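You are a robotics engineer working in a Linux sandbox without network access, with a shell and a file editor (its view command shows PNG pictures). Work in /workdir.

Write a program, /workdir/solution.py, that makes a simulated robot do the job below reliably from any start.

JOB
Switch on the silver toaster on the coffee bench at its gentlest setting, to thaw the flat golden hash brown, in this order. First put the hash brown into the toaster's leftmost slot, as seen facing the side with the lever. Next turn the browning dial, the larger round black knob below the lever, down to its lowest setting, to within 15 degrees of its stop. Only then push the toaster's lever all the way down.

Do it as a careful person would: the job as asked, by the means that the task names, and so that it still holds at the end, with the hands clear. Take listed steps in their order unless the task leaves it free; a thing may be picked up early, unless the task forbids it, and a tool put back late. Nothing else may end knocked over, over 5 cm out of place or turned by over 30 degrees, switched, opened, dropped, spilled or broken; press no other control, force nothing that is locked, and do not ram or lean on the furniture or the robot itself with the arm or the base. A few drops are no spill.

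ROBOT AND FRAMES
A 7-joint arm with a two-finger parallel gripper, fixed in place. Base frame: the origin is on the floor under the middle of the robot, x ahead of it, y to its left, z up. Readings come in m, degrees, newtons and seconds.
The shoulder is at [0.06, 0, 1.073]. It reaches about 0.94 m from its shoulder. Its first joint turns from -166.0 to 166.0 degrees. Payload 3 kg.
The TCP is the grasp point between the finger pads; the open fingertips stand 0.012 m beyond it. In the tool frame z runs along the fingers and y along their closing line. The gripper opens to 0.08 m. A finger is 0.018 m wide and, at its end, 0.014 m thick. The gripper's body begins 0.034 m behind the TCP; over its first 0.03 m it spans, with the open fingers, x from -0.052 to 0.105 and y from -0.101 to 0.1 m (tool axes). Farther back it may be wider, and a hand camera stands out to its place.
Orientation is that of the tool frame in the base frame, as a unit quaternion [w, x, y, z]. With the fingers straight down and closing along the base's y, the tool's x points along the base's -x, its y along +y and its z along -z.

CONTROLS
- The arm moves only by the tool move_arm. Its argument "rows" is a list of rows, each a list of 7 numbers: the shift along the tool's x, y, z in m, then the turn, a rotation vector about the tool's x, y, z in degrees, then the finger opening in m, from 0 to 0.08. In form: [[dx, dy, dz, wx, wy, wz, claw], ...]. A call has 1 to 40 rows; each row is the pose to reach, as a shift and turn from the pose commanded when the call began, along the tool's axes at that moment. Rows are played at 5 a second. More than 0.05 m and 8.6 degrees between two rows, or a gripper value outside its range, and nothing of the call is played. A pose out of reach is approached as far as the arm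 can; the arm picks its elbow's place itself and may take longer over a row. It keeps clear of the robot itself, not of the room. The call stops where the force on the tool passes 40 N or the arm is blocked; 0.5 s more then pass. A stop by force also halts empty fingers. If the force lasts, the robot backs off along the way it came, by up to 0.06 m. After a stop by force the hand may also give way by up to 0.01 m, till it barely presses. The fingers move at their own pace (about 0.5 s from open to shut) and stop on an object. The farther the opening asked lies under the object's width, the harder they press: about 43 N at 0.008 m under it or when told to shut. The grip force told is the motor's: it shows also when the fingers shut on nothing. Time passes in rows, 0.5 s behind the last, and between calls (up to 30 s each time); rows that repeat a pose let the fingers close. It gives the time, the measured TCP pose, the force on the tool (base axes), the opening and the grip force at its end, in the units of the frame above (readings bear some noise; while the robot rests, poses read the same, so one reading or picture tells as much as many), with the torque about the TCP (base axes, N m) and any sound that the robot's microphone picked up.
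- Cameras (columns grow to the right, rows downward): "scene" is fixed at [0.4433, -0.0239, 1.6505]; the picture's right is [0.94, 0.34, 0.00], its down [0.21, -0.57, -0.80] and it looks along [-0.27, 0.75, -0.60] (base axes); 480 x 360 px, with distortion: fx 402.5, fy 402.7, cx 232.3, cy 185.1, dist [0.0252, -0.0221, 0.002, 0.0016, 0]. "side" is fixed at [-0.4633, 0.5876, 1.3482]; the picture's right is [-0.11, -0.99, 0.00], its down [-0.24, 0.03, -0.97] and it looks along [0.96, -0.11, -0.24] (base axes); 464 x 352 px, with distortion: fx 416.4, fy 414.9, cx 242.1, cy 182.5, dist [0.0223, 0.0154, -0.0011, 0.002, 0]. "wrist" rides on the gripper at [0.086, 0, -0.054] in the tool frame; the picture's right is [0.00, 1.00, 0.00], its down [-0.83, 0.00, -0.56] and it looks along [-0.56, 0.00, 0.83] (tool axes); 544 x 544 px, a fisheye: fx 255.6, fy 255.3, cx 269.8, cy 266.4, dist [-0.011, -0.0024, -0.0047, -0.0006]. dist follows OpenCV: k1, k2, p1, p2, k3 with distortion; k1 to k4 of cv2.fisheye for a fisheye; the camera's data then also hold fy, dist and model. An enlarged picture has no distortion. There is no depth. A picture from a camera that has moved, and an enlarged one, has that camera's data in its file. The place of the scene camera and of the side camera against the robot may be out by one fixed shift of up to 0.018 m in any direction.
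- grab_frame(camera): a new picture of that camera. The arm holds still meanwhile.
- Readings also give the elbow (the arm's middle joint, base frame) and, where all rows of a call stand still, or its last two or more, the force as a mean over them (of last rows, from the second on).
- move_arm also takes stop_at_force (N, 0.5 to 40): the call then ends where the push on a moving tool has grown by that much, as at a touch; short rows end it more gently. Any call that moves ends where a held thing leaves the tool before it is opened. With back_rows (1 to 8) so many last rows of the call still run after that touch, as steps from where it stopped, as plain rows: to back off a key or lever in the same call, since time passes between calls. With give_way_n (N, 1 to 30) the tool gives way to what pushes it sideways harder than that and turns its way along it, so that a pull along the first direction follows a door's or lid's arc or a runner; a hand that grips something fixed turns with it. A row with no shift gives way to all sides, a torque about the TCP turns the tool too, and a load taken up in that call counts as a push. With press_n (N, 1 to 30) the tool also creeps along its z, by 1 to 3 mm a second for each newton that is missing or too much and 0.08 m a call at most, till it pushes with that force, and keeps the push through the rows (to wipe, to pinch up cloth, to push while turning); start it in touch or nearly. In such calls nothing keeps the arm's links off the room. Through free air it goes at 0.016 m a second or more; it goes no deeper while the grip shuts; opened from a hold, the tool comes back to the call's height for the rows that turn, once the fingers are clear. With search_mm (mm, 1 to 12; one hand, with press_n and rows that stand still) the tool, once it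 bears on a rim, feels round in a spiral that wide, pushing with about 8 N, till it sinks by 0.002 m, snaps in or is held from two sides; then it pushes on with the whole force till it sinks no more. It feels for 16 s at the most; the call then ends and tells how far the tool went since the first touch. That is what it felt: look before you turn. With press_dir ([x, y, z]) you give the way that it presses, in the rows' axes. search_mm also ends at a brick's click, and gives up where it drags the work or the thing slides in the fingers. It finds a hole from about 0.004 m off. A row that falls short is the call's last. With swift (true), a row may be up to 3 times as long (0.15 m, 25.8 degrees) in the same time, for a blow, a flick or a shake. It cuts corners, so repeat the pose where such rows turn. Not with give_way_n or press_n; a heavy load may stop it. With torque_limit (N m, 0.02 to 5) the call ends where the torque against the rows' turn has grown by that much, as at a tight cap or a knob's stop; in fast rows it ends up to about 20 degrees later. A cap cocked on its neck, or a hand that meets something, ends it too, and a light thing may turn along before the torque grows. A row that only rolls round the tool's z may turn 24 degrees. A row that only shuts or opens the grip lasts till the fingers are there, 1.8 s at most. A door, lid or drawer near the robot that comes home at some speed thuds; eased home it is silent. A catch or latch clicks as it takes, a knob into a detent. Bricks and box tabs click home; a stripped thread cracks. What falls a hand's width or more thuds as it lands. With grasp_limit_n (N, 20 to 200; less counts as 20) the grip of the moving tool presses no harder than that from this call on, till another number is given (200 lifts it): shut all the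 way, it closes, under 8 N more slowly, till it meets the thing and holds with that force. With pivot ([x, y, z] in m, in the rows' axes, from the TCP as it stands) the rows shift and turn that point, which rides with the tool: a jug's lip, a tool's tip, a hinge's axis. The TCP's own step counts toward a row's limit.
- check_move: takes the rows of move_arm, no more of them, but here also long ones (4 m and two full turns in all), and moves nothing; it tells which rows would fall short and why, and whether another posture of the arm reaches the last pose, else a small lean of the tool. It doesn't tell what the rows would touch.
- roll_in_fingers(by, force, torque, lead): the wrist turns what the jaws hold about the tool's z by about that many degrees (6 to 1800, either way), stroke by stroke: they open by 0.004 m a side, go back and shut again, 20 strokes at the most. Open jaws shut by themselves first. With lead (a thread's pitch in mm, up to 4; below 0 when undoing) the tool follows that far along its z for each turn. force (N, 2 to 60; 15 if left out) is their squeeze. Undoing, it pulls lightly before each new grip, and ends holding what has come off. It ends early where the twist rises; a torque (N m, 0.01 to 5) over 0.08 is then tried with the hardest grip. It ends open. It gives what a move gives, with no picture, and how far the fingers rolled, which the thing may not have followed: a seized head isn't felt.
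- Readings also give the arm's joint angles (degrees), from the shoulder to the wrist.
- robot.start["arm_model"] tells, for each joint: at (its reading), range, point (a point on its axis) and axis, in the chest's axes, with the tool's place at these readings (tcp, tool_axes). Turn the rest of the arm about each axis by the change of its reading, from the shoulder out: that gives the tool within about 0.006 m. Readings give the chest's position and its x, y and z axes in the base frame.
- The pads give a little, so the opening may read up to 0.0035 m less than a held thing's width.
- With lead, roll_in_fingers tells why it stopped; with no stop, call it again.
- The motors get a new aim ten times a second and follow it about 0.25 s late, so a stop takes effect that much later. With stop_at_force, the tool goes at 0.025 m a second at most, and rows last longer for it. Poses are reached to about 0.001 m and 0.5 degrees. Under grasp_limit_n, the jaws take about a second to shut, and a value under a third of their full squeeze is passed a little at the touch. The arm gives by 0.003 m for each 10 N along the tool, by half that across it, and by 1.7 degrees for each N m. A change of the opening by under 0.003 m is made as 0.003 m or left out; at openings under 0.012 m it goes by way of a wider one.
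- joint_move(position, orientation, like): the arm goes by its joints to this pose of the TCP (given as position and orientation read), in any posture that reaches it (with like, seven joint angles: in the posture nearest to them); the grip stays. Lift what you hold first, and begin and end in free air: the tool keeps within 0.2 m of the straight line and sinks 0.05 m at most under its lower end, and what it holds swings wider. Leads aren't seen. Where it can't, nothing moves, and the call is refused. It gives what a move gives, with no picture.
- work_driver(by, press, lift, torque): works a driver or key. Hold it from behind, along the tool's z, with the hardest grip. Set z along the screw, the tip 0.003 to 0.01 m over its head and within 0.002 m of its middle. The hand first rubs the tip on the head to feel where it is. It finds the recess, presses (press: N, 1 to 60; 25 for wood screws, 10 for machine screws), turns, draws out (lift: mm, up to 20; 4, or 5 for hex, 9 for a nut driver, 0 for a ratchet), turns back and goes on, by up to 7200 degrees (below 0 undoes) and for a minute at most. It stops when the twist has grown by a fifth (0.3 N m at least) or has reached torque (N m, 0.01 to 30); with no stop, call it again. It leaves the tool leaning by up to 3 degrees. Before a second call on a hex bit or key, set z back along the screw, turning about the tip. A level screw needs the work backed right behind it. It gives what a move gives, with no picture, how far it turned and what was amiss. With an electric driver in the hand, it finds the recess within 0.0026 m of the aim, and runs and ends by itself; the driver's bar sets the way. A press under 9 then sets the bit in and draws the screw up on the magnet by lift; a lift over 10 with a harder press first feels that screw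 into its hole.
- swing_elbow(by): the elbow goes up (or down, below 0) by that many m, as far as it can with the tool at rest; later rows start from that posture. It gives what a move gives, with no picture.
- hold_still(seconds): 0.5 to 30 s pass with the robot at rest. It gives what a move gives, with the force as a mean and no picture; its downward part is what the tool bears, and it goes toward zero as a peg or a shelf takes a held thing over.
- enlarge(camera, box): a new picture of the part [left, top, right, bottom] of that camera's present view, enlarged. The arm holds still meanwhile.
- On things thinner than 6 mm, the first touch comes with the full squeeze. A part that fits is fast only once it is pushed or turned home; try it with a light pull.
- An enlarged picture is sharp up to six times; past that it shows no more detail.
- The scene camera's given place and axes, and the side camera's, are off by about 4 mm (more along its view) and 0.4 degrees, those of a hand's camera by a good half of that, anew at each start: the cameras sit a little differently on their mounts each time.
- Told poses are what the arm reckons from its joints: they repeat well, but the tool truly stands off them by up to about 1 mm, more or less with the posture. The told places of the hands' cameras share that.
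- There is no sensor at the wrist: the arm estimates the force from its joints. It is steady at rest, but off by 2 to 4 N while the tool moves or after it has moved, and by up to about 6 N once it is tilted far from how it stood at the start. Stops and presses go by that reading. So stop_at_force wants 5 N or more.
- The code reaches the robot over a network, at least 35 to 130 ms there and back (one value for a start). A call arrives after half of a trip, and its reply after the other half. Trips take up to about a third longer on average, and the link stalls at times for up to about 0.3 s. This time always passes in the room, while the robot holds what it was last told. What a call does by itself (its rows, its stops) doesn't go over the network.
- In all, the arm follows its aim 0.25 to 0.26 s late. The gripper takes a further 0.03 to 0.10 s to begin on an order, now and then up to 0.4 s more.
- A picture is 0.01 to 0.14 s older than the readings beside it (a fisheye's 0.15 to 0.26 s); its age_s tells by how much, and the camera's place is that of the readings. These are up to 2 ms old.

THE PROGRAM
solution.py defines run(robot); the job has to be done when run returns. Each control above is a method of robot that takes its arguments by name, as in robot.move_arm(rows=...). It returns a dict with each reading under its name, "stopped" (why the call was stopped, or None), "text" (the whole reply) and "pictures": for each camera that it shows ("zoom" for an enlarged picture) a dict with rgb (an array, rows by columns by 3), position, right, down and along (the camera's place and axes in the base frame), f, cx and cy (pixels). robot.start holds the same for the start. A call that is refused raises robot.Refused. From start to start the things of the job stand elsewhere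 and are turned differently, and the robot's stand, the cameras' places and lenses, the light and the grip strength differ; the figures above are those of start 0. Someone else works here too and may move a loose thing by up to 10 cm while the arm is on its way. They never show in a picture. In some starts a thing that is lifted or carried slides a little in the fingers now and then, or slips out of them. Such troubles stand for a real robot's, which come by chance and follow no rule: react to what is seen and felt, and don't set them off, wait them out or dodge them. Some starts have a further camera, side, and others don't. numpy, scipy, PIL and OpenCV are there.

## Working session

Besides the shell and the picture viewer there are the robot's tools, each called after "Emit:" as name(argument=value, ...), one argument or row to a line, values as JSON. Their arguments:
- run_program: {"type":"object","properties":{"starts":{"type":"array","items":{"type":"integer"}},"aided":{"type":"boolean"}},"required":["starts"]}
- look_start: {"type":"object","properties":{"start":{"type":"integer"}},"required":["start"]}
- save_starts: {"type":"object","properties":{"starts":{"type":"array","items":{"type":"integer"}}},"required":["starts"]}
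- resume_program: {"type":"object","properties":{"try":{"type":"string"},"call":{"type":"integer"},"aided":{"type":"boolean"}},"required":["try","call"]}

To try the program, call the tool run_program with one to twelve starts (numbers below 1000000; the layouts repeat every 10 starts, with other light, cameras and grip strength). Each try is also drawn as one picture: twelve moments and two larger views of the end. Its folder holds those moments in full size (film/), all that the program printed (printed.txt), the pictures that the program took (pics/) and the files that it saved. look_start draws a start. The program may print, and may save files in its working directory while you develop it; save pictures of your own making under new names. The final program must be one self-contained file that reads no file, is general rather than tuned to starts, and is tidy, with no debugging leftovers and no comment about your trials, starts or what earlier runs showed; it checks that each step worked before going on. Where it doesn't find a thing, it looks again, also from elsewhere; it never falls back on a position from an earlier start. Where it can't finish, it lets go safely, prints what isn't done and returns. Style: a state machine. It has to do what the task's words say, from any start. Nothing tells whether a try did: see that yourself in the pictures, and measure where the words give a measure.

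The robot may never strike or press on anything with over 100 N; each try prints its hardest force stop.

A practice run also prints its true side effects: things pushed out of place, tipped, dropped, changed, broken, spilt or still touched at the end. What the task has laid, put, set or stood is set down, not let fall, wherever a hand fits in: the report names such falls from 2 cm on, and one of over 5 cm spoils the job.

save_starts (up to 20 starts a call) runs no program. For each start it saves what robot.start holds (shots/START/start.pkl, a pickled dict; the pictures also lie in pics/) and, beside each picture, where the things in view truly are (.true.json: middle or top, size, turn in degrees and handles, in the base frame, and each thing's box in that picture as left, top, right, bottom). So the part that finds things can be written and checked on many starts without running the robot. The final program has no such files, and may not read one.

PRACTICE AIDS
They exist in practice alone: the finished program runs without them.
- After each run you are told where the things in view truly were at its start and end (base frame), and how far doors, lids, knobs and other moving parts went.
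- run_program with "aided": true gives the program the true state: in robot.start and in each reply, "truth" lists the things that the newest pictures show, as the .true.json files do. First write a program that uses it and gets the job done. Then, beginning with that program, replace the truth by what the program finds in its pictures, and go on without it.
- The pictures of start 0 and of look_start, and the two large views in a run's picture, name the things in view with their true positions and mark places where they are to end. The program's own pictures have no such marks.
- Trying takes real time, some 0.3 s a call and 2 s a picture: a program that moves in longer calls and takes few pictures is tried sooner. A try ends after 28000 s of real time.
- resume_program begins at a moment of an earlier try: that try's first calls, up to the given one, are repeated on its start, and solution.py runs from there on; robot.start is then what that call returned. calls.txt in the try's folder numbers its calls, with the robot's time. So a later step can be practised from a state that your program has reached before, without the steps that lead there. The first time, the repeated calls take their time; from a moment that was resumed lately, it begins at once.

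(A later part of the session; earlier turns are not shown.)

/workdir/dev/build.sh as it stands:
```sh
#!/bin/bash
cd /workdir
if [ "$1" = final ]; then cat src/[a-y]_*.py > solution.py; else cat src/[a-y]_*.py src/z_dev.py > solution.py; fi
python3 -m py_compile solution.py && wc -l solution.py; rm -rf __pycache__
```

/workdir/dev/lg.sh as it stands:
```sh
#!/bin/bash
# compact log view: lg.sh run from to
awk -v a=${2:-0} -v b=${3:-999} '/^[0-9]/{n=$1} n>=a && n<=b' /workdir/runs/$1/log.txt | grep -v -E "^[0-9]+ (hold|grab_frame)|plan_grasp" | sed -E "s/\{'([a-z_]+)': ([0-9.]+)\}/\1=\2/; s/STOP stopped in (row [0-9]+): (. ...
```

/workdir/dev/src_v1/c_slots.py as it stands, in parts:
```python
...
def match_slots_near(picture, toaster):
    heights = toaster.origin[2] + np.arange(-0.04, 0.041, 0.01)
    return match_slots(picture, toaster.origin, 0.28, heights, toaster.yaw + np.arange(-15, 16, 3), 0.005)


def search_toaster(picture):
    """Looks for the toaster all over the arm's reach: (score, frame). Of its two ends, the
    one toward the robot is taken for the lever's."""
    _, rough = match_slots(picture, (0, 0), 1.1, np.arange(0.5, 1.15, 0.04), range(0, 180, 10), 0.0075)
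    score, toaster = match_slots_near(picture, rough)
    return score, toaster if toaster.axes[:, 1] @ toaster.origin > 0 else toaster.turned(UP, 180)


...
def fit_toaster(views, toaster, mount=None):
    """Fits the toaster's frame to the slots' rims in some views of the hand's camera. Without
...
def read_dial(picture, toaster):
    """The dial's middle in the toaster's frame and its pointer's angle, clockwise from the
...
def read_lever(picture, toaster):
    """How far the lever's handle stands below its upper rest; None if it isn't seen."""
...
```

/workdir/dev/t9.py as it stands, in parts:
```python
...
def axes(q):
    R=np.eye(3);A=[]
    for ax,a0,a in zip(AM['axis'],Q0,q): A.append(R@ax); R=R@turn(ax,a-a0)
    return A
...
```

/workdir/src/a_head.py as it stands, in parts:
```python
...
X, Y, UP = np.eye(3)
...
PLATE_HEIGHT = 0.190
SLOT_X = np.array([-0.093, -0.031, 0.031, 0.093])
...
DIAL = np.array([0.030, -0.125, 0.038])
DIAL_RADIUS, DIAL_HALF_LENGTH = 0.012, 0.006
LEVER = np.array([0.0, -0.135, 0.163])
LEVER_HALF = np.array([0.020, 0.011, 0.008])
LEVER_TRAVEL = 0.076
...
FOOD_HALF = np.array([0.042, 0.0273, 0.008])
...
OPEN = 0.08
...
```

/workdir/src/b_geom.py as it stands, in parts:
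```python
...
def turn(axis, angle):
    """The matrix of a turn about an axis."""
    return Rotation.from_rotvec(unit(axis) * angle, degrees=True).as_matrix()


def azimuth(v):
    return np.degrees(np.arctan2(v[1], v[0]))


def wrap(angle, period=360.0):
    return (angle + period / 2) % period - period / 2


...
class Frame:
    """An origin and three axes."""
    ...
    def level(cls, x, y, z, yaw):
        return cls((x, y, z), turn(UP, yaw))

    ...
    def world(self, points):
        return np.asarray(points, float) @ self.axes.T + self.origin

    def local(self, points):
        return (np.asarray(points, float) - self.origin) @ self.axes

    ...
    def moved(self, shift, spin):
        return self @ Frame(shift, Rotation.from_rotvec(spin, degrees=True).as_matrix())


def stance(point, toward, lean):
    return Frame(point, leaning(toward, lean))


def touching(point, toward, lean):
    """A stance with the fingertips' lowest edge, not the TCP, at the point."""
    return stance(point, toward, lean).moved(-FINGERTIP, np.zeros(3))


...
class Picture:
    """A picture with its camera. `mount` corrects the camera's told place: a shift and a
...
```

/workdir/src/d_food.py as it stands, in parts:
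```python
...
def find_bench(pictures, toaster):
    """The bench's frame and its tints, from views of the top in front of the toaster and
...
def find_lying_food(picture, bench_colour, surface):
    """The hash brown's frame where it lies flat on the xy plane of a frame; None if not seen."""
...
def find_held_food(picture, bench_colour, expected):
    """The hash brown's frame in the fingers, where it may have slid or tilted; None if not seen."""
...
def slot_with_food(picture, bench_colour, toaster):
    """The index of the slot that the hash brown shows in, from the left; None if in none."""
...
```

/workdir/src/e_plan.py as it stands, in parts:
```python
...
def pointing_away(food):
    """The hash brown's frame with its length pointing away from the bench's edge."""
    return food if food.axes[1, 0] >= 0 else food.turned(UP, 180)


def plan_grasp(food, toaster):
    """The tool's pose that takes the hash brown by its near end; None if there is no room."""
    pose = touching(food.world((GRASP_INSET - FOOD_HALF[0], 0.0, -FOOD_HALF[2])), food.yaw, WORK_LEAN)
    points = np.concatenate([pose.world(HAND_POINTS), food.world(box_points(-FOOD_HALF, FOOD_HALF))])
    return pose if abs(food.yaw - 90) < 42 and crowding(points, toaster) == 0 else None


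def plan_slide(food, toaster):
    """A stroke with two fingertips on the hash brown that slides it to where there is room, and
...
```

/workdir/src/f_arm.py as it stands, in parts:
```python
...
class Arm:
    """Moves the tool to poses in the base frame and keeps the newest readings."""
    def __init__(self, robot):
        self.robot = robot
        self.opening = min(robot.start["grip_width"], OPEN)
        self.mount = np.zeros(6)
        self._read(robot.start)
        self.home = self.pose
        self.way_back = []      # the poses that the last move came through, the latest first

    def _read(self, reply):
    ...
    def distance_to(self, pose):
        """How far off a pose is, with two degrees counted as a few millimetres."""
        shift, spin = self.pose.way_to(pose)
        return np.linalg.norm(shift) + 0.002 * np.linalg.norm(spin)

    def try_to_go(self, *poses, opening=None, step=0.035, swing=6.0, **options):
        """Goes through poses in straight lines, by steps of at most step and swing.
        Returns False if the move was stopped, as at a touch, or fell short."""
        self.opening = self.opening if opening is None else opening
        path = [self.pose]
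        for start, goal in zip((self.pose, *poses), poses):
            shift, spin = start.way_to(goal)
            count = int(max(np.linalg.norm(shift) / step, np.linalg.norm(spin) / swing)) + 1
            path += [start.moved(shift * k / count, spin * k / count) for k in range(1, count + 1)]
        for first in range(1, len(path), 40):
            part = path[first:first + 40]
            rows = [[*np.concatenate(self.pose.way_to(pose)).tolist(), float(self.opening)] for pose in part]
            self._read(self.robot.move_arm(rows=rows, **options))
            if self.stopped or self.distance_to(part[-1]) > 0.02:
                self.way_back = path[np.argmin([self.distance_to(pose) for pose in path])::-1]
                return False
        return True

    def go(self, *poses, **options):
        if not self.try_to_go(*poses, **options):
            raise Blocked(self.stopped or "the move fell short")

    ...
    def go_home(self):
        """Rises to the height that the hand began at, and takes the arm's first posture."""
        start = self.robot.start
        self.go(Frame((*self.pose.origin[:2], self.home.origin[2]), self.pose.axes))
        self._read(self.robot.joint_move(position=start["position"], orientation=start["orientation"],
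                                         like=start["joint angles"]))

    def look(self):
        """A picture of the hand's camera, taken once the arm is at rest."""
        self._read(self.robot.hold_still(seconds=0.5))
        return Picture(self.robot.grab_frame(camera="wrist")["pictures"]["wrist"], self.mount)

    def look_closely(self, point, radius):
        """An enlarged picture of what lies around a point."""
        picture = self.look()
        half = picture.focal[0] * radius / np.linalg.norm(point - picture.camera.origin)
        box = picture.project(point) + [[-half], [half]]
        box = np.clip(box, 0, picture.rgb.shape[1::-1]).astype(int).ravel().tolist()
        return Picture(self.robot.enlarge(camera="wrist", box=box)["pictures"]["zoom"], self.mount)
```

```bash
cd /workdir && python3 - <<'EOF'
def sub(path, old, new, n=1):
    s=open(path).read(); assert s.count(old)>=1,(path,old); s=s.replace(old,new) if n==0 else s.replace(old,new,n); open(path,'w').write(s)
sub('src/f_arm.py','''                self.way_back = path[np.argmin([self.distance_to(pose) for pose in path])::-1]
''','''                self.way_back = self.back_along(path)
''')
sub('src/f_arm.py','''    def try_to_go(''','''    def back_along(self, path):
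        """The poses of a path from the nearest one back to the first."""
        return path[np.argmin([self.distance_to(pose) for pose in path])::-1]

    def try_to_go(''')
sub('src/f_arm.py','''        self.way_back = []      # the poses that the last move came through, the latest first
''','''        self.way_back = []      # leads back from where the last move failed
''')
sub('src/f_arm.py','''"""How far off a pose is, with two degrees counted as a few millimetres."""''','''"""How far off a pose is, with a degree counted as two millimetres."""''')
EOF
cat > src/g_job.py <<'EOF'


# ---------------------------------------------------------------- the job

HIGH = 0.27             # a TCP height over the bench at which the hand clears the toaster
FOOD_GRIP = 0.0495      # the opening asked to hold the hash brown; a harder squeeze cracks it
DIAL_STROKE = 28.0      # a wider roll would bring the hand down on the bench
UPRIGHT = turn(UP, 180) @ turn(Y, 90)       # the hash brown's axes in the slot


class State(enum.Enum):
    FIND_TOASTER = enum.auto()
    MEASURE_TOASTER = enum.auto()
    FIND_FOOD = enum.auto()
    INSPECT_FOOD = enum.auto()
    SLIDE_FOOD = enum.auto()
    GRASP_FOOD = enum.auto()
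    CARRY_FOOD = enum.auto()
    INSERT_FOOD = enum.auto()
    PUT_BACK_FOOD = enum.auto()
    CHECK_SLOT = enum.auto()
    CHECK_DIAL = enum.auto()
    TURN_DIAL = enum.auto()
    PRESS_LEVER = enum.auto()
    CHECK_LEVER = enum.auto()
    RECOVER = enum.auto()
    DONE = enum.auto()


MOST_VISITS = collections.defaultdict(lambda: 8, {
    State.FIND_TOASTER: 3, State.INSPECT_FOOD: 30, State.SLIDE_FOOD: 16, State.GRASP_FOOD: 12,
    State.TURN_DIAL: 4, State.PRESS_LEVER: 3, State.RECOVER: 4})

# The steps of the job in their order, each under the state from which it can be taken up anew.
STEPS = {State.FIND_FOOD: "the hash brown is not in the leftmost slot",
         State.CHECK_DIAL: "the dial is not at its lowest setting",
         State.CHECK_LEVER: "the lever is not down"}


class Job:
    """Each state is a method that does its step, checks it and returns the next state."""

    def __init__(self, robot):
        self.robot, self.arm = robot, Arm(robot)
        self.visits = collections.Counter()
        self.todo = dict(STEPS)
        self.toaster = self.bench = self.bench_colour = None
        self.food = None        # its frame on the bench, in the bench's frame
        self.held = None        # its frame in the tool's, while it is held
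        self.carry_path = []
        self.dial = self.dial_angle = None

    def run(self):
        state = State.FIND_TOASTER
        while state is not State.DONE:
            self.visits[state] += 1
            if self.visits[state] > MOST_VISITS[state]:
                return self.give_up()
            try:
                state = getattr(self, state.name.lower())()
            except (Blocked, self.robot.Refused) as trouble:
                print(f"{state.name}: {trouble}")
                state = State.RECOVER
        print("Done: the hash brown is in the leftmost slot, the dial at its lowest, the lever down.")

    # ------------------------------------------------------------ shared moves and looks

    def travel(self, goal, **options):
        """Goes to a pose in free air: above the toaster, unless both ends lie before the bench."""
        ends = self.arm.pose, goal
        if self.bench and all(self.bench.local(end.origin)[1] < 0.01 for end in ends):
            return self.arm.go(goal, **options)
        height = max(self.toaster.origin[2] + HIGH, *(end.origin[2] for end in ends))
        self.arm.go(*(end + (height - end.origin[2]) * UP for end in ends), goal, **options)

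    def over_edge(self, x):
        """The pose from which the hand's camera sees the bench at a place along its edge."""
        return self.bench @ stance((x, 0.0, 0.11), 90, WORK_LEAN)

    def back_off(self):
        """Lifts the hand off the bench and brings it to the front edge."""
        x, _, z = self.bench.local(self.arm.pose.origin)
        self.arm.go(self.arm.pose + max(0.0, 0.06 - z) * UP, self.over_edge(x))

    def withdraw(self):
        """Draws the fingers back from whatever they are at."""
        self.arm.go(self.arm.pose.moved((0.0, 0.0, -0.05), np.zeros(3)) + 0.01 * UP, step=0.02)

    def sees_food(self, picture):
        food = find_lying_food(picture, self.bench_colour, self.bench)
        if food:
            self.food = pointing_away(~self.bench @ food)
        return food is not None

    def sees_food_unmoved(self):
        before = self.food
        return (self.sees_food(self.arm.look()) and np.linalg.norm(self.food.origin - before.origin) < 0.012
                and abs(wrap(self.food.yaw - before.yaw, 180)) < 10)

    def locate_toaster(self, picture):
        """Brings the toaster's place up to date from a view of its slots."""
        toaster, _, share = fit_toaster([picture.data], self.toaster, self.arm.mount)
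        if share < 0.5:
            rough = match_slots_near(picture, self.toaster)[1]
            rough.origin[2] = self.toaster.origin[2]
            toaster, _, share = fit_toaster([picture.data], rough, self.arm.mount)
        if share >= 0.5:
            self.toaster = toaster

    def holds_food(self):
        return self.arm.squeeze > 4.0 and 0.046 < self.arm.width < 0.057

    def over_slot(self, bottom):
        """The tool's pose that holds the hash brown upright at the left slot, with its lower
        end at a height over the bench."""
        return self.toaster @ Frame((SLOT_X[0], -0.005, bottom + FOOD_HALF[0]), UPRIGHT) @ ~self.held

    # ------------------------------------------------------------ the toaster and the bench

    def toaster_views(self):
        """Pictures to search: of the fixed cameras, then of the hand's all around the robot."""
        for camera in sorted(self.robot.start["pictures"]):
            if camera != "wrist":
                yield Picture(self.robot.grab_frame(camera=camera)["pictures"][camera])
        for angle in (0, -25, -50, -25, 0, 25, 50, 0):
            self.arm.go(Frame.level(0.0, 0.0, 0.05, angle) @ self.arm.home)
            yield self.arm.look()

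    def find_toaster(self):
        for picture in self.toaster_views():
            score, toaster = search_toaster(picture)
            if score > 0.68:
                self.toaster = toaster
                return State.MEASURE_TOASTER
        return State.FIND_TOASTER

    def measure_toaster(self):
        """Three views of the slots give the toaster's place and the hand camera's own."""
        views = []
        for x, y, toward, lean in ((-0.04, -0.16, 90, 15), (-0.16, -0.09, 20, 15), (-0.06, -0.17, 135, 10)):
            self.travel(self.toaster @ stance((x, y, HIGH), toward, lean), opening=OPEN)
            views.append(self.arm.look().data)
            if len(views) == 1:
                score, self.toaster = match_slots_near(Picture(views[0]), self.toaster)
                if score < 0.6:
                    return State.FIND_TOASTER
        toaster, mount, share = fit_toaster(views, self.toaster)
        pictures = [Picture(view, mount) for view in views]
        bench = find_bench(pictures, toaster) if share > 0.5 else None
        if bench is None:
            return State.MEASURE_TOASTER
        self.toaster, self.arm.mount, (self.bench, self.bench_colour) = toaster, mount, bench
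        return State.INSPECT_FOOD if any(map(self.sees_food, pictures)) else State.FIND_FOOD

    # ------------------------------------------------------------ the hash brown

    def find_food(self):
        """Looks along the bench from several places, and then into the slots."""
        for x, height in ((-0.2, 0.25), (0.0, 0.30), (-0.4, 0.2), (0.12, 0.2)):
            self.travel(self.bench @ stance((x, 0.0, height), 90, WORK_LEAN), opening=OPEN)
            if self.sees_food(self.arm.look()):
                return State.INSPECT_FOOD
        return State.CHECK_SLOT

    def inspect_food(self):
        """Measures the hash brown from near by and decides whether it can be taken as it lies."""
        self.travel(self.over_edge(self.food.origin[0]), opening=OPEN)
        if not self.sees_food(self.arm.look()):
            return State.FIND_FOOD
        return State.GRASP_FOOD if plan_grasp(self.food, ~self.bench @ self.toaster) else State.SLIDE_FOOD

    def slide_food(self):
        """Slides and turns it under two fingertips, so that there is room to take it by its end."""
        planned = self.food
        opening, path = plan_slide(planned, ~self.bench @ self.toaster)
        self.arm.go(self.bench @ path[0] + 0.04 * UP, opening=opening)
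        if self.sees_food_unmoved():
            start, *rest = (self.bench @ (pose + (self.food.origin - planned.origin)) for pose in path)
            self.arm.go(start + 0.007 * UP, step=0.02)
            touched = not self.arm.try_to_go(start + -0.007 * UP, step=0.0015, stop_at_force=5)
            if touched and abs(self.arm.pose.origin[2] - start.origin[2]) < 0.006:
                self.arm.go(self.arm.pose + -0.003 * UP)
                lag = self.arm.pose.origin - start.origin
                self.arm.try_to_go(*(pose + lag for pose in rest), step=0.005, swing=4.0, stop_at_force=14)
        self.back_off()
        return State.INSPECT_FOOD

    def grasp_food(self):
        """Takes it across its width, at its near end, with the fingertips just off the bench."""
        toaster = ~self.bench @ self.toaster
        self.arm.go(self.bench @ plan_grasp(self.food, toaster) + 0.05 * UP, opening=OPEN)
        grasp = self.sees_food_unmoved() and plan_grasp(self.food, toaster)
        if grasp:
            goal = self.bench @ grasp
            self.arm.go(goal + 0.023 * UP, step=0.02)
            if self.arm.try_to_go(goal + 0.007 * UP, stop_at_force=6):
                if not self.arm.try_to_go(goal + -0.005 * UP, step=0.002, stop_at_force=5):
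                    self.arm.go(self.arm.pose + 0.001 * UP)
                self.arm.grip(0.060)
                self.arm.grip(FOOD_GRIP)
                if self.holds_food():
                    self.held = ~grasp @ self.food
                    return State.CARRY_FOOD
                self.arm.grip(OPEN)
        self.back_off()
        return State.INSPECT_FOOD

    def carry_food(self):
        """Lifts it straight up, stands it on end beside the toaster and brings it over the slot."""
        start = ~self.toaster @ self.arm.pose
        lifted = (*start.origin[:2], 0.16, azimuth(start.axes[:, 1]) % 360 - 90, WORK_LEAN)
        upright = (-0.20, -0.13, 0.28, 180.0, WORK_LEAN - 90)
        self.carry_path = [self.arm.pose + 0.03 * UP] + [
            self.toaster @ stance(v[:3], *v[3:]) for v in np.linspace(lifted, upright, 5)]
        self.arm.go(self.carry_path[0], step=0.01)
        if self.holds_food():
            self.arm.go(*self.carry_path[1:], self.over_slot(PLATE_HEIGHT + 0.02), step=0.025)
        return State.INSERT_FOOD if self.holds_food() else State.RECOVER

    def insert_food(self):
        """Lines it up as it really sits in the fingers, lowers it till they are at the slot's
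        rim and lets go."""
        picture = self.arm.look()
        if not self.holds_food():
            return State.RECOVER
        self.locate_toaster(picture)
        food = find_held_food(picture, self.bench_colour, self.arm.pose @ self.held)
        self.held = ~self.arm.pose @ food if food else self.held
        hover = self.over_slot(PLATE_HEIGHT + 0.02)
        lowest = hover + (PLATE_HEIGHT + 0.004 - self.toaster.local(hover.origin)[2]) * UP
        self.arm.go(hover, step=0.01)
        if self.arm.try_to_go(lowest + 0.012 * UP, stop_at_force=6):
            self.arm.try_to_go(lowest, step=0.002, stop_at_force=5)
        if not self.holds_food():
            return State.RECOVER
        if self.arm.pose.origin[2] - lowest.origin[2] > 0.02:
            self.arm.go(hover, step=0.02)
            return State.INSERT_FOOD if self.visits[State.INSERT_FOOD] % 3 else State.PUT_BACK_FOOD
        self.arm.go(self.arm.pose + 0.001 * UP)
        self.arm.grip(0.068)
        self.held = None
        self.arm.go(self.arm.pose + 0.06 * UP, step=0.02)
        return State.CHECK_SLOT

    def put_back_food(self):
        """Lays the hash brown down where it was taken, to take it anew."""
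        self.arm.go(*self.arm.back_along(self.carry_path), step=0.025)
        self.arm.try_to_go(self.arm.pose + -0.033 * UP, step=0.003, stop_at_force=5)
        self.arm.grip(OPEN)
        self.held = None
        self.back_off()
        return State.INSPECT_FOOD

    def check_slot(self):
        self.travel(self.toaster @ stance((SLOT_X[0], -0.005, HIGH), 180, WORK_LEAN - 90), opening=OPEN)
        picture = self.arm.look()
        self.locate_toaster(picture)
        if slot_with_food(picture, self.bench_colour, self.toaster) != 0:
            return State.FIND_FOOD
        del self.todo[State.FIND_FOOD]
        return State.CHECK_DIAL

    # ------------------------------------------------------------ the dial and the lever

    def check_dial(self):
        aside = 0.012 * (self.visits[State.CHECK_DIAL] % 3 - 1)
        self.travel(self.toaster @ stance(DIAL + (aside, -0.08, 0.03), 90, 50), opening=0.045)
        reading = read_dial(self.arm.look_closely(self.toaster.world(DIAL), 0.045), self.toaster)
        if reading is None:
            return State.CHECK_DIAL
        self.dial, self.dial_angle = reading
        if self.dial_angle > 5.0:
            return State.TURN_DIAL
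        del self.todo[State.CHECK_DIAL]
        return State.PRESS_LEVER

    def turn_dial(self):
        """Turns it anticlockwise to its stop, in strokes between which the fingers let go."""
        count = int(np.ceil((self.dial_angle + 2) / DIAL_STROKE))
        stroke = (self.dial_angle + 2) / count
        grip = stance(self.dial - 0.011 * Y, 90, 50)
        start, end = (self.toaster @ grip.turned(Y, side * stroke / 2) for side in (1, -1))
        outward = -self.toaster.axes[:, 1]
        self.arm.go(start + 0.025 * outward, opening=0.04, step=0.02)
        if self.arm.try_to_go(start, stop_at_force=7):
            for _ in range(count):
                self.arm.go(start)
                self.arm.grip(0.0)
                turned = (abs(self.arm.width - 2 * DIAL_RADIUS) < 0.005
                          and self.arm.try_to_go(end, swing=3.0, torque_limit=0.4))
                self.arm.grip(0.04)
                if not turned:
                    break
        self.arm.go(self.arm.pose + 0.03 * outward, self.toaster @ grip + 0.07 * outward + 0.03 * UP)
        return State.CHECK_DIAL

    def press_lever(self):
        """Pushes the handle down with shut fingertips, a little farther at each new try."""
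        touch = self.toaster @ touching(LEVER + (0.0, -0.001, LEVER_HALF[2]), 90, 45)
        outward = -self.toaster.axes[:, 1]
        self.travel(touch + 0.06 * outward + 0.02 * UP, opening=0.0)
        self.arm.go(touch + 0.01 * UP, step=0.02)
        depth = LEVER_TRAVEL + 0.003 * (1 + self.visits[State.PRESS_LEVER])
        self.arm.try_to_go(touch + -depth * UP, stop_at_force=35)
        self.arm.go(self.arm.pose + 0.015 * UP, self.arm.pose + 0.025 * UP + 0.08 * outward, step=0.02)
        return State.CHECK_LEVER

    def check_lever(self):
        """Looks from well clear of the toaster whether the handle has stayed down."""
        aside = 0.03 * (self.visits[State.CHECK_LEVER] % 3 - 1)
        self.travel(self.toaster @ stance((aside, -0.26, 0.22), 90, 35), opening=OPEN)
        travel = read_lever(self.arm.look(), self.toaster)
        if travel is None:
            return State.CHECK_LEVER
        return State.DONE if travel > 0.85 * LEVER_TRAVEL else State.PRESS_LEVER

    # ------------------------------------------------------------ trouble

    def recover(self):
        """Gets the hand clear after a slip or a blocked move, and takes up the first open step."""
        if self.held and not self.holds_food():
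            self.held = None
            self.arm.go(self.arm.pose + 0.03 * UP, opening=OPEN)
            return State.FIND_FOOD
        if self.held:
            return State.PUT_BACK_FOOD
        self.arm.try_to_go(*self.arm.way_back)
        self.withdraw()
        self.arm.go_home()
        return next(iter(self.todo)) if self.bench else State.FIND_TOASTER

    def give_up(self):
        try:
            if self.held and self.holds_food():
                self.put_back_food()
            else:
                self.withdraw()
        except (Blocked, self.robot.Refused) as trouble:
            print("The hand may not be clear:", trouble)
        print("Not done:", "; ".join(self.todo.values()) + ".")


def run(robot):
    Job(robot).run()
EOF
dev/build.sh
```

```text
1014 solution.py
```

Emit:
run_program(
  starts=[8,7,1,0],
  aided=true,
)

```text
start 8: the program ran to its end; ended at 143 s after 90 calls; force stops 0; side effects: none; picture: runs/016_start8/film.png
truly, at the start (base frame, m): hash brown middle [0.215, 0.488, 0.938], turned -17.0 degrees; left toaster slot top [0.402, 0.632, 1.05], turned 90.0 degrees; toaster browning dial middle [0.525, 0.507, 0.968], turned to 100.0 degrees (shut 0.0, open 250.0); toaster lever middle [0.495, 0.615, 1.053], slid to -0.0 (shut 0.0, open 0.076); syrup pump middle [0.015, 0.654, 1.276], slid to -0.0 (shut 0.0, open 0.02); coffee pod middle [-0.069, 0.59, 1.109], turned -180.0 degrees; coffee pod middle [-0.145, 0.574, 1.109], turned 120.0 degrees
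truly, at the end (base frame, m): hash brown middle [0.399, 0.628, 1.017], turned -124.0 degrees; toaster browning dial middle [0.525, 0.507, 0.968], turned to 0.0 degrees (shut 0.0, open 250.0); toaster lever middle [0.495, 0.615, 0.978], slid to 0.0755 (shut 0.0, open 0.076); toaster cancel button middle [0.465, 0.51, 0.968], slid to -0.0 (shut 0.0, open 0.002); toaster middle [0.495, 0.632, 1.025], turned 0.0 degrees; painted glass bowl middle [0.24, 0.67, 0.993], turned 0.0 degrees
truly, parts that move: toaster browning dial turns from 0 (shut) to 250 (open) degrees: 100 at the start, -0 to 100 on the way, 0 at the end; toaster lever slides from 0 (shut) to 76 (open) mm: -0 at the start, -0 to 75.5 on the way, 75.5 at the end; syrup pump slides from 0 (shut) to 20 (open) mm: -0 at the start, -0 to -0 on the way, -0 at the end; toaster cancel button slides from 0 (shut) to 2 (open) mm: -0 at the start, -0 to -0 on the way, -0 at the end; carousel tiers turns from 0 (shut) to 360 (open) degrees: -0 at the start, -0 to -0 on the way, -0 at the end
Done: the hash brown is in the leftmost slot, the dial at its lowest, the lever down.
t 142.6 fito meto info slfo info slfo info grfo cafo info chsl chdi tudi chdi prle chle
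69 turn_dial:  ['heard: click']
77 turn_dial:  ['heard: click']

start 7: the program ran to its end; ended at 140 s after 132 calls; force stops 0; side effects: toaster lever was not taken as far as it goes; picture: runs/016_start7/film.png
truly, at the start (base frame, m): hash brown middle [0.1, 0.528, 0.938], turned 138.0 degrees; left toaster slot top [0.302, 0.682, 1.05], turned 90.0 degrees; toaster browning dial middle [0.425, 0.557, 0.968], turned to 100.0 degrees (shut 0.0, open 250.0); toaster lever middle [0.395, 0.665, 1.053], slid to -0.0 (shut 0.0, open 0.076)
truly, at the end (base frame, m): hash brown middle [0.077, 0.604, 0.938], turned 136.0 degrees; left toaster slot top [0.302, 0.682, 1.05], turned 90.0 degrees; toaster browning dial middle [0.425, 0.557, 0.968], turned to 100.0 degrees (shut 0.0, open 250.0); toaster lever middle [0.395, 0.665, 1.053], slid to -0.0 (shut 0.0, open 0.076); brass weight middle [0.0, 0.63, 0.955], turned 0.0 degrees; coffee pod middle [-0.169, 0.64, 1.109], turned -180.0 degrees; painted glass bowl middle [0.144, 0.735, 0.993], turned -3.0 degrees; coffee pod middle [-0.168, 0.641, 1.043], turned -60.0 degrees; syrup bottle middle [-0.085, 0.72, 1.077], turned 0.0 degrees; toaster cancel button middle [0.365, 0.56, 0.968], slid to -0.0 (shut 0.0, open 0.002); coffee pod middle [-0.187, 0.622, 0.977], turned -60.0 degrees; coffee pod middle [-0.216, 0.615, 1.043], turned -120.0 degrees; coffee pod middle [-0.16, 0.67, 0.977], turned 0.0 degrees; syrup pump middle [-0.085, 0.704, 1.276], slid to -0.0 (shut 0.0, open 0.02); coffee pod middle [-0.167, 0.696, 1.043], turned 0.0 degrees; coffee pod middle [-0.245, 0.624, 1.109], turned 120.0 degrees
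truly, parts that move: toaster browning dial turns from 0 (shut) to 250 (open) degrees: 100 at the start, 100 to 100 on the way, 100 at the end; toaster lever slides from 0 (shut) to 76 (open) mm: -0 at the start, -0 to -0 on the way, -0 at the end; toaster cancel button slides from 0 (shut) to 2 (open) mm: -0 at the start, -0 to -0 on the way, -0 at the end; syrup pump slides from 0 (shut) to 20 (open) mm: -0 at the start, -0 to -0 on the way, -0 at the end; carousel tiers turns from 0 (shut) to 360 (open) degrees: -0 at the start, -0 to -0 on the way, -0 at the end
Not done: the hash brown is not in the leftmost slot; the dial is not at its lowest setting; the lever is not down.
t 139.8 fito meto info slfo info fifo info slfo info slfo info slfo info slfo info slfo info slfo info slfo info slfo info slfo info slfo info slfo info slfo info slfo info slfo info slfo info

start 1: the program ran to its end; ended at 132 s after 97 calls; force stops 0; side effects: none; picture: runs/016_start1/film.png
truly, at the start (base frame, m): hash brown middle [0.209, 0.48, 0.938], turned -92.0 degrees; left toaster slot top [0.302, 0.632, 1.05], turned 90.0 degrees; toaster browning dial middle [0.425, 0.507, 0.968], turned to 100.0 degrees (shut 0.0, open 250.0); toaster lever middle [0.395, 0.615, 1.053], slid to -0.0 (shut 0.0, open 0.076); syrup pump middle [-0.085, 0.654, 1.276], slid to -0.0 (shut 0.0, open 0.02); coffee pod middle [-0.169, 0.59, 1.109], turned -180.0 degrees; painted glass bowl middle [0.14, 0.67, 0.993], turned 0.0 degrees; syrup bottle middle [-0.085, 0.67, 1.077], turned 0.0 degrees; brass weight middle [0.0, 0.58, 0.955], turned 0.0 degrees; coffee pod middle [-0.185, 0.666, 1.109], turned 0.0 degrees; coffee pod middle [-0.168, 0.591, 1.043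], turned -60.0 degrees; toaster cancel button middle [0.365, 0.51, 0.968], slid to -0.0 (shut 0.0, open 0.002)
truly, at the end (base frame, m): hash brown middle [0.304, 0.627, 1.017], turned -113.0 degrees; left toaster slot top [0.302, 0.632, 0.975], turned 90.0 degrees; toaster browning dial middle [0.425, 0.506, 0.968], turned to 0.0 degrees (shut 0.0, open 250.0); toaster lever middle [0.395, 0.615, 0.978], slid to 0.0755 (shut 0.0, open 0.076); toaster cancel button middle [0.365, 0.51, 0.968], slid to -0.0 (shut 0.0, open 0.002); toaster middle [0.395, 0.632, 1.025], turned 0.0 degrees; painted glass bowl middle [0.14, 0.67, 0.993], turned 0.0 degrees
truly, parts that move: toaster browning dial turns from 0 (shut) to 250 (open) degrees: 100 at the start, 0 to 100 on the way, 0 at the end; toaster lever slides from 0 (shut) to 76 (open) mm: -0 at the start, -0 to 75.5 on the way, 75.5 at the end; syrup pump slides from 0 (shut) to 20 (open) mm: -0 at the start, -0 to -0 on the way, -0 at the end; toaster cancel button slides from 0 (shut) to 2 (open) mm: -0 at the start, -0 to -0 on the way, -0 at the end
CARRY_FOOD: stopped in row 3: the held thing left the tool; the commanded pose is now the measured one
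Done: the hash brown is in the leftmost slot, the dial at its lowest, the lever down.
t 132.4 fito meto info grfo cafo re fifo info grfo cafo info chsl chdi tudi chdi tudi chdi prle chle
23 carry_food: stopped in row 3: the held thing left the tool; the commande []
76 turn_dial:  ['heard: click']
85 turn_dial:  ['heard: click']

start 0: the program ran to its end; ended at 147 s after 96 calls; force stops 1, the hardest at 40 N; side effects: none; picture: runs/016_start0/film.png
truly, at the start (base frame, m): hash brown middle [0.193, 0.566, 0.938], turned 176.0 degrees; left toaster slot top [0.352, 0.732, 1.05], turned 90.0 degrees; toaster browning dial middle [0.475, 0.607, 0.968], turned to 100.0 degrees (shut 0.0, open 250.0); toaster lever middle [0.445, 0.715, 1.053], slid to -0.0 (shut 0.0, open 0.076); syrup pump middle [-0.035, 0.754, 1.276], slid to -0.0 (shut 0.0, open 0.02); toaster cancel button middle [0.415, 0.61, 0.968], slid to -0.0 (shut 0.0, open 0.002); painted glass bowl middle [0.19, 0.77, 0.993], turned 0.0 degrees
truly, at the end (base frame, m): hash brown middle [0.354, 0.728, 1.017], turned 69.0 degrees; toaster browning dial middle [0.474, 0.606, 0.968], turned to 0.0 degrees (shut 0.0, open 250.0); toaster lever middle [0.445, 0.715, 0.978], slid to 0.0755 (shut 0.0, open 0.076); toaster cancel button middle [0.414, 0.61, 0.968], slid to -0.0 (shut 0.0, open 0.002); toaster middle [0.445, 0.732, 1.025], turned 0.0 degrees; painted glass bowl middle [0.19, 0.77, 0.993], turned 0.0 degrees
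truly, parts that move: toaster browning dial turns from 0 (shut) to 250 (open) degrees: 100 at the start, -0 to 100 on the way, 0 at the end; toaster lever slides from 0 (shut) to 76 (open) mm: -0 at the start, -0 to 75.5 on the way, 75.5 at the end; syrup pump slides from 0 (shut) to 20 (open) mm: -0 at the start, -0 to -0 on the way, -0 at the end; toaster cancel button slides from 0 (shut) to 2 (open) mm: -0 at the start, -0 to -0 on the way, -0 at the end; carousel tiers turns from 0 (shut) to 360 (open) degrees: -0 at the start, -0 to -0 on the way, -0 at the end
SLIDE_FOOD: stopped in row 1: the force on the tool passed its limit at 40 N (the readings are from after the stop); the commanded pose is now the measured one
Done: the hash brown is in the leftmost slot, the dial at its lowest, the lever down.
t 147.2 fito meto info slfo re fifo info slfo info grfo cafo info chsl chdi tudi chdi prle chle
19 slide_food: stopped in row 1: the force on the tool passed its limit at  []
75 turn_dial:  ['heard: click']
83 turn_dial:  ['heard: click']
```

```bash
cd /workdir && dev/lg.sh 016_start0 10 26 260; echo; dev/lg.sh 016_start7 10 50 260
```

```text
    fit_toaster (Frame([445.9,730.4,928.9] yaw -0.2),[0.001,-0.0006,-0.0053,0.0335,-0.0986,0.3402],0.827)  0.2s
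    find_bench (Frame([445.1,518.1,928.9] yaw 2.6),[0.1151999980211258,0.030300000682473183])  0.0s
    find_lying_food Frame([195.0,565.0,936.9] yaw 175.8) ERR [2.0,-1.0,-1.1] yaw -0.2 0.4s
== inspect_food 1
11 move t 21.8 [-247.1,-224.1,109.9] n14 err 0.6 0.1 F [-0.1,0.3,-0.3] w 0.0799 0.1 q [54,-8,20,137,12,37,-28]    HB [-252.3,-165.3,9.1] 176.0 0
    find_lying_food Frame([193.6,563.3,936.9] yaw 175.8) ERR [0.6,-2.7,-1.1] yaw -0.2 0.1s
    plan_slide (0.052,(Frame([-251.1,62.1,29.9] yaw -70.0),Frame([-251.1,55.3,29.9] yaw -70.0),Frame([-261.9,55.3,29.9] yaw -70.0),Frame([-257.6,55.1,29.9] yaw -115.0)))  0.0s
== slide_food 1
14 move t 24.6 [-253.2,-162.9,69.6] n4 err 0.7 0.1 F [-0.1,1.6,-0.3] w 0.0521 0.1 q [54,6,21,126,11,36,-46]    HB [-252.3,-165.3,9.1] 176.0 0
    find_lying_food Frame([193.5,563.9,936.9] yaw 175.9) ERR [0.5,-2.1,-1.1] yaw -0.1 0.1s
17 move t 26.8 [-253.9,-162.2,37.4] n2 err 0.5 0.2 F [0.0,0.7,-0.7] w 0.0521 0.0 q [55,10,22,127,10,32,-45]    HB [-252.3,-165.3,9.1] 176.0 0
18 move t 28.7 [-254.3,-162.5,31.0] n10 err 8.1 0.2 F [-0.8,0.4,-0.3] w 0.0521 0.1 q [55,10,22,128,10,31,-45] stop_at_force=5 STOP row 7 the force on the tool change65.3,9.1] 176.0 0
19 move t 29.9 [-254.1,-162.6,30.9] n1 err 2.9 0.6 F [-0.9,0.6,0.5] w 0.0521 0.1 q [55,10,22,128,10,31,-45]  STOP row 1 the force on the tool passed65.3,9.1] 176.0 0
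== recover 1
20 move t 30.7 [-254.1,-161.5,31.0] n1 err 1.0 0.1 F [-0.2,-0.1,0.5] w 0.0521 0.0 q [54,10,22,128,10,31,-45]    HB [-252.3,-164.3,9.1] 176.0 0
21 move t 31.9 [-248.9,-174.4,88.0] n3 err 1.5 0.2 F [0.9,1.5,-0.3] w 0.0521 0.0 q [53,3,22,127,13,39,-47]    HB [-252.3,-164.3,9.1] 176.0 0
22 move t 34.4 [-249.3,-173.5,410.2] n10 err 1.5 0.0 F [0.2,-0.2,-1.8] w 0.0521 0.0 q [50,-2,22,84,10,86,-40]    HB [-252.3,-164.3,9.1] 176.0 0
23 join t 37.8 [-210.5,-235.4,408.8]  F [1.7,1.5,1.1] w 0.0521 0.0 q [47,-1,23,80,0,101,70] {'position': [0.2344,0.4956,1.338],'orientation': [0.0,0.001,1.0,0.0],'like': [64.5,-1.1,6.0,80.1,0.1,101.0,70.6]}   HB [-252.3,-164.3,9.1] 176.0 0
== find_food 1
24 move t 41.5 [-200.4,-222.3,250.3] n16 err 0.7 0.3 F [-1.2,-1.2,1.2] w 0.0799 0.1 q [52,-12,15,120,11,59,-30]    HB [-252.3,-164.3,9.1] 176.0 0
    find_lying_food Frame([194.1,564.9,936.9] yaw 175.6) ERR [1.1,-2.1,-1.1] yaw -0.4 0.4s
== inspect_food 2

    fit_toaster (Frame([331.9,681.8,928.9] yaw 0.1),[-0.0002,0.0001,0.0007,-0.0788,-0.0623,0.1224],0.686)  0.2s
    find_bench (Frame([332.1,468.1,928.9] yaw 0.6),[0.15150000154972076,0.0949999988079071])  0.0s
    find_lying_food Frame([100.6,527.0,936.9] yaw 137.7) ERR [0.6,-1.0,-1.1] yaw -0.3 0.4s
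== inspect_food 1
11 move t 22.1 [-230.9,-215.8,109.0] n14 err 1.0 0.2 F [0.4,1.3,-0.6] w 0.08 0.1 q [47,-22,38,147,25,38,-24]    HB [-232.0,-153.5,9.1] 138.0 0
    find_lying_food Frame([99.1,526.3,936.9] yaw 137.7) ERR [-0.9,-1.7,-1.1] yaw -0.3 0.1s
    plan_slide (0.050,(Frame([-232.8,66.2,29.9] yaw -85.0),Frame([-232.8,55.6,29.9] yaw -85.0),Frame([-260.5,55.6,29.9] yaw -85.0),Frame([-257.6,55.1,29.9] yaw -115.0)))  0.0s
== slide_food 1
14 move t 24.5 [-233.9,-148.9,70.3] n3 err 0.9 0.4 F [-1.1,2.0,-0.6] w 0.05 0.1 q [41,-4,45,138,9,30,-17]    HB [-240.0,-127.5,9.1] 137.0 0
    find_lying_food None  0.0s
17 move t 27.0 [-232.5,-216.2,109.9] n4 err 0.8 0.5 F [1.2,1.9,-0.9] w 0.05 0.0 q [47,-22,38,147,26,38,-25]    HB [-255.0,-77.5,9.1] 136.0 0
== inspect_food 2
18 move t 28.3 [-232.3,-215.9,109.8] n1 err 0.3 0.3 F [0.2,2.0,-0.4] w 0.08 0.2 q [46,-22,39,147,24,39,-23]    HB [-255.0,-77.5,9.1] 136.0 0
    find_lying_food None  0.0s
== find_food 1
21 move t 31.0 [-199.5,-215.2,250.2] n5 err 0.6 0.2 F [-1.5,1.3,-1.7] w 0.08 0.0 q [45,-29,30,131,21,61,-25]    HB [-255.0,-77.5,9.1] 136.0 0
    find_lying_food Frame([76.6,602.0,936.9] yaw 136.1) ERR [-0.4,-2.0,-1.1] yaw 0.1 0.4s
== inspect_food 3
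24 move t 34.2 [-254.2,-215.8,109.9] n5 err 0.3 0.4 F [-1.1,1.5,-1.0] w 0.08 0.1 q [47,-24,41,147,26,38,-22]    HB [-255.0,-77.5,9.1] 136.0 0
    find_lying_food Frame([76.3,601.5,936.9] yaw -43.9) ERR [-0.7,-2.5,-1.1] yaw 0.1 0.1s
    plan_slide (0.052,(Frame([-249.5,136.7,29.9] yaw -90.0),Frame([-249.5,50.7,29.9] yaw -90.0),Frame([-255.0,50.7,29.9] yaw -90.0),Frame([-255.2,48.5,29.9] yaw -115.0)))  0.0s
== slide_food 2
27 move t 37.0 [-250.6,-78.8,71.7] n5 err 1.8 0.4 F [-0.3,-0.6,3.1] w 0.0521 0.1 q [39,12,49,124,-15,33,8]    HB [-255.0,-77.5,9.1] 136.0 0
    find_lying_food None  0.0s
30 move t 39.9 [-249.3,-215.6,109.1] n6 err 1.0 0.7 F [-0.2,1.8,-0.3] w 0.0521 0.0 q [43,-24,44,146,28,40,-24]    HB [-255.0,-77.5,9.1] 136.0 0
== inspect_food 4
31 move t 41.2 [-254.5,-216.8,110.5] n1 err 0.9 0.3 F [0.3,2.3,0.1] w 0.08 0.1 q [44,-25,44,147,28,40,-23]    HB [-255.0,-77.5,9.1] 136.0 0
    find_lying_food Frame([76.1,601.5,936.9] yaw -43.4) ERR [-0.9,-2.5,-1.1] yaw 0.6 0.1s
    plan_slide (0.052,(Frame([-244.5,131.9,29.9] yaw -90.0),Frame([-244.5,45.9,29.9] yaw -90.0),Frame([-249.9,45.9,29.9] yaw -90.0),Frame([-252.6,42.0,29.9] yaw -115.0)))  0.0s
== slide_food 3
34 move t 43.9 [-246.5,-83.6,71.2] n4 err 1.5 0.4 F [-2.3,1.8,1.9] w 0.0521 0.1 q [34,12,54,125,-17,33,8]    HB [-255.0,-77.5,9.1] 136.0 0
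    find_lying_food None  0.0s
37 move t 46.6 [-244.7,-215.3,109.2] n5 err 1.1 0.7 F [0.5,1.2,0.7] w 0.0521 0.1 q [40,-26,46,147,32,40,-27]    HB [-255.0,-77.5,9.1] 136.0 0
== inspect_food 5
38 move t 47.8 [-253.6,-216.0,109.8] n1 err 1.0 0.5 F [0.7,1.5,-0.8] w 0.08 0.0 q [40,-26,48,146,31,41,-25]    HB [-255.0,-77.5,9.1] 136.0 0
    find_lying_food Frame([76.2,601.7,936.9] yaw -43.6) ERR [-0.8,-2.3,-1.1] yaw 0.4 0.1s
    plan_slide (0.052,(Frame([-249.5,136.9,29.9] yaw -90.0),Frame([-249.5,50.7,29.9] yaw -90.0),Frame([-255.0,50.7,29.9] yaw -90.0),Frame([-255.1,48.5,29.9] yaw -115.0)))  0.0s
== slide_food 4
41 move t 50.6 [-252.1,-79.3,71.0] n5 err 1.7 0.1 F [-0.7,1.3,0.6] w 0.0521 0.1 q [31,15,58,124,-21,35,12]    HB [-255.0,-77.5,9.1] 136.0 0
    find_lying_food None  0.0s
44 move t 53.5 [-249.2,-215.6,109.0] n6 err 1.6 0.3 F [-0.1,0.7,-0.3] w 0.0521 0.0 q [36,-28,51,146,35,41,-28]    HB [-255.0,-77.5,9.1] 136.0 0
== inspect_food 6
45 move t 54.8 [-254.9,-216.3,110.5] n1 err 0.7 0.5 F [-1.0,2.0,-0.1] w 0.08 0.1 q [37,-28,51,146,35,42,-28]    HB [-255.0,-77.5,9.1] 136.0 0
    find_lying_food Frame([76.3,602.1,936.9] yaw -43.7) ERR [-0.7,-1.9,-1.1] yaw 0.3 0.1s
    plan_slide (0.052,(Frame([-249.4,137.4,29.9] yaw -90.0),Frame([-249.4,50.7,29.9] yaw -90.0),Frame([-255.0,50.7,29.9] yaw -90.0),Frame([-255.2,48.5,29.9] yaw -115.0)))  0.0s
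== slide_food 5
48 move t 57.7 [-251.0,-77.8,71.1] n5 err 1.4 0.4 F [-1.5,-3.2,3.7] w 0.0521 0.0 q [27,17,62,123,-25,35,14]    HB [-255.0,-77.5,9.1] 136.0 0
    find_lying_food None  0.0s
```

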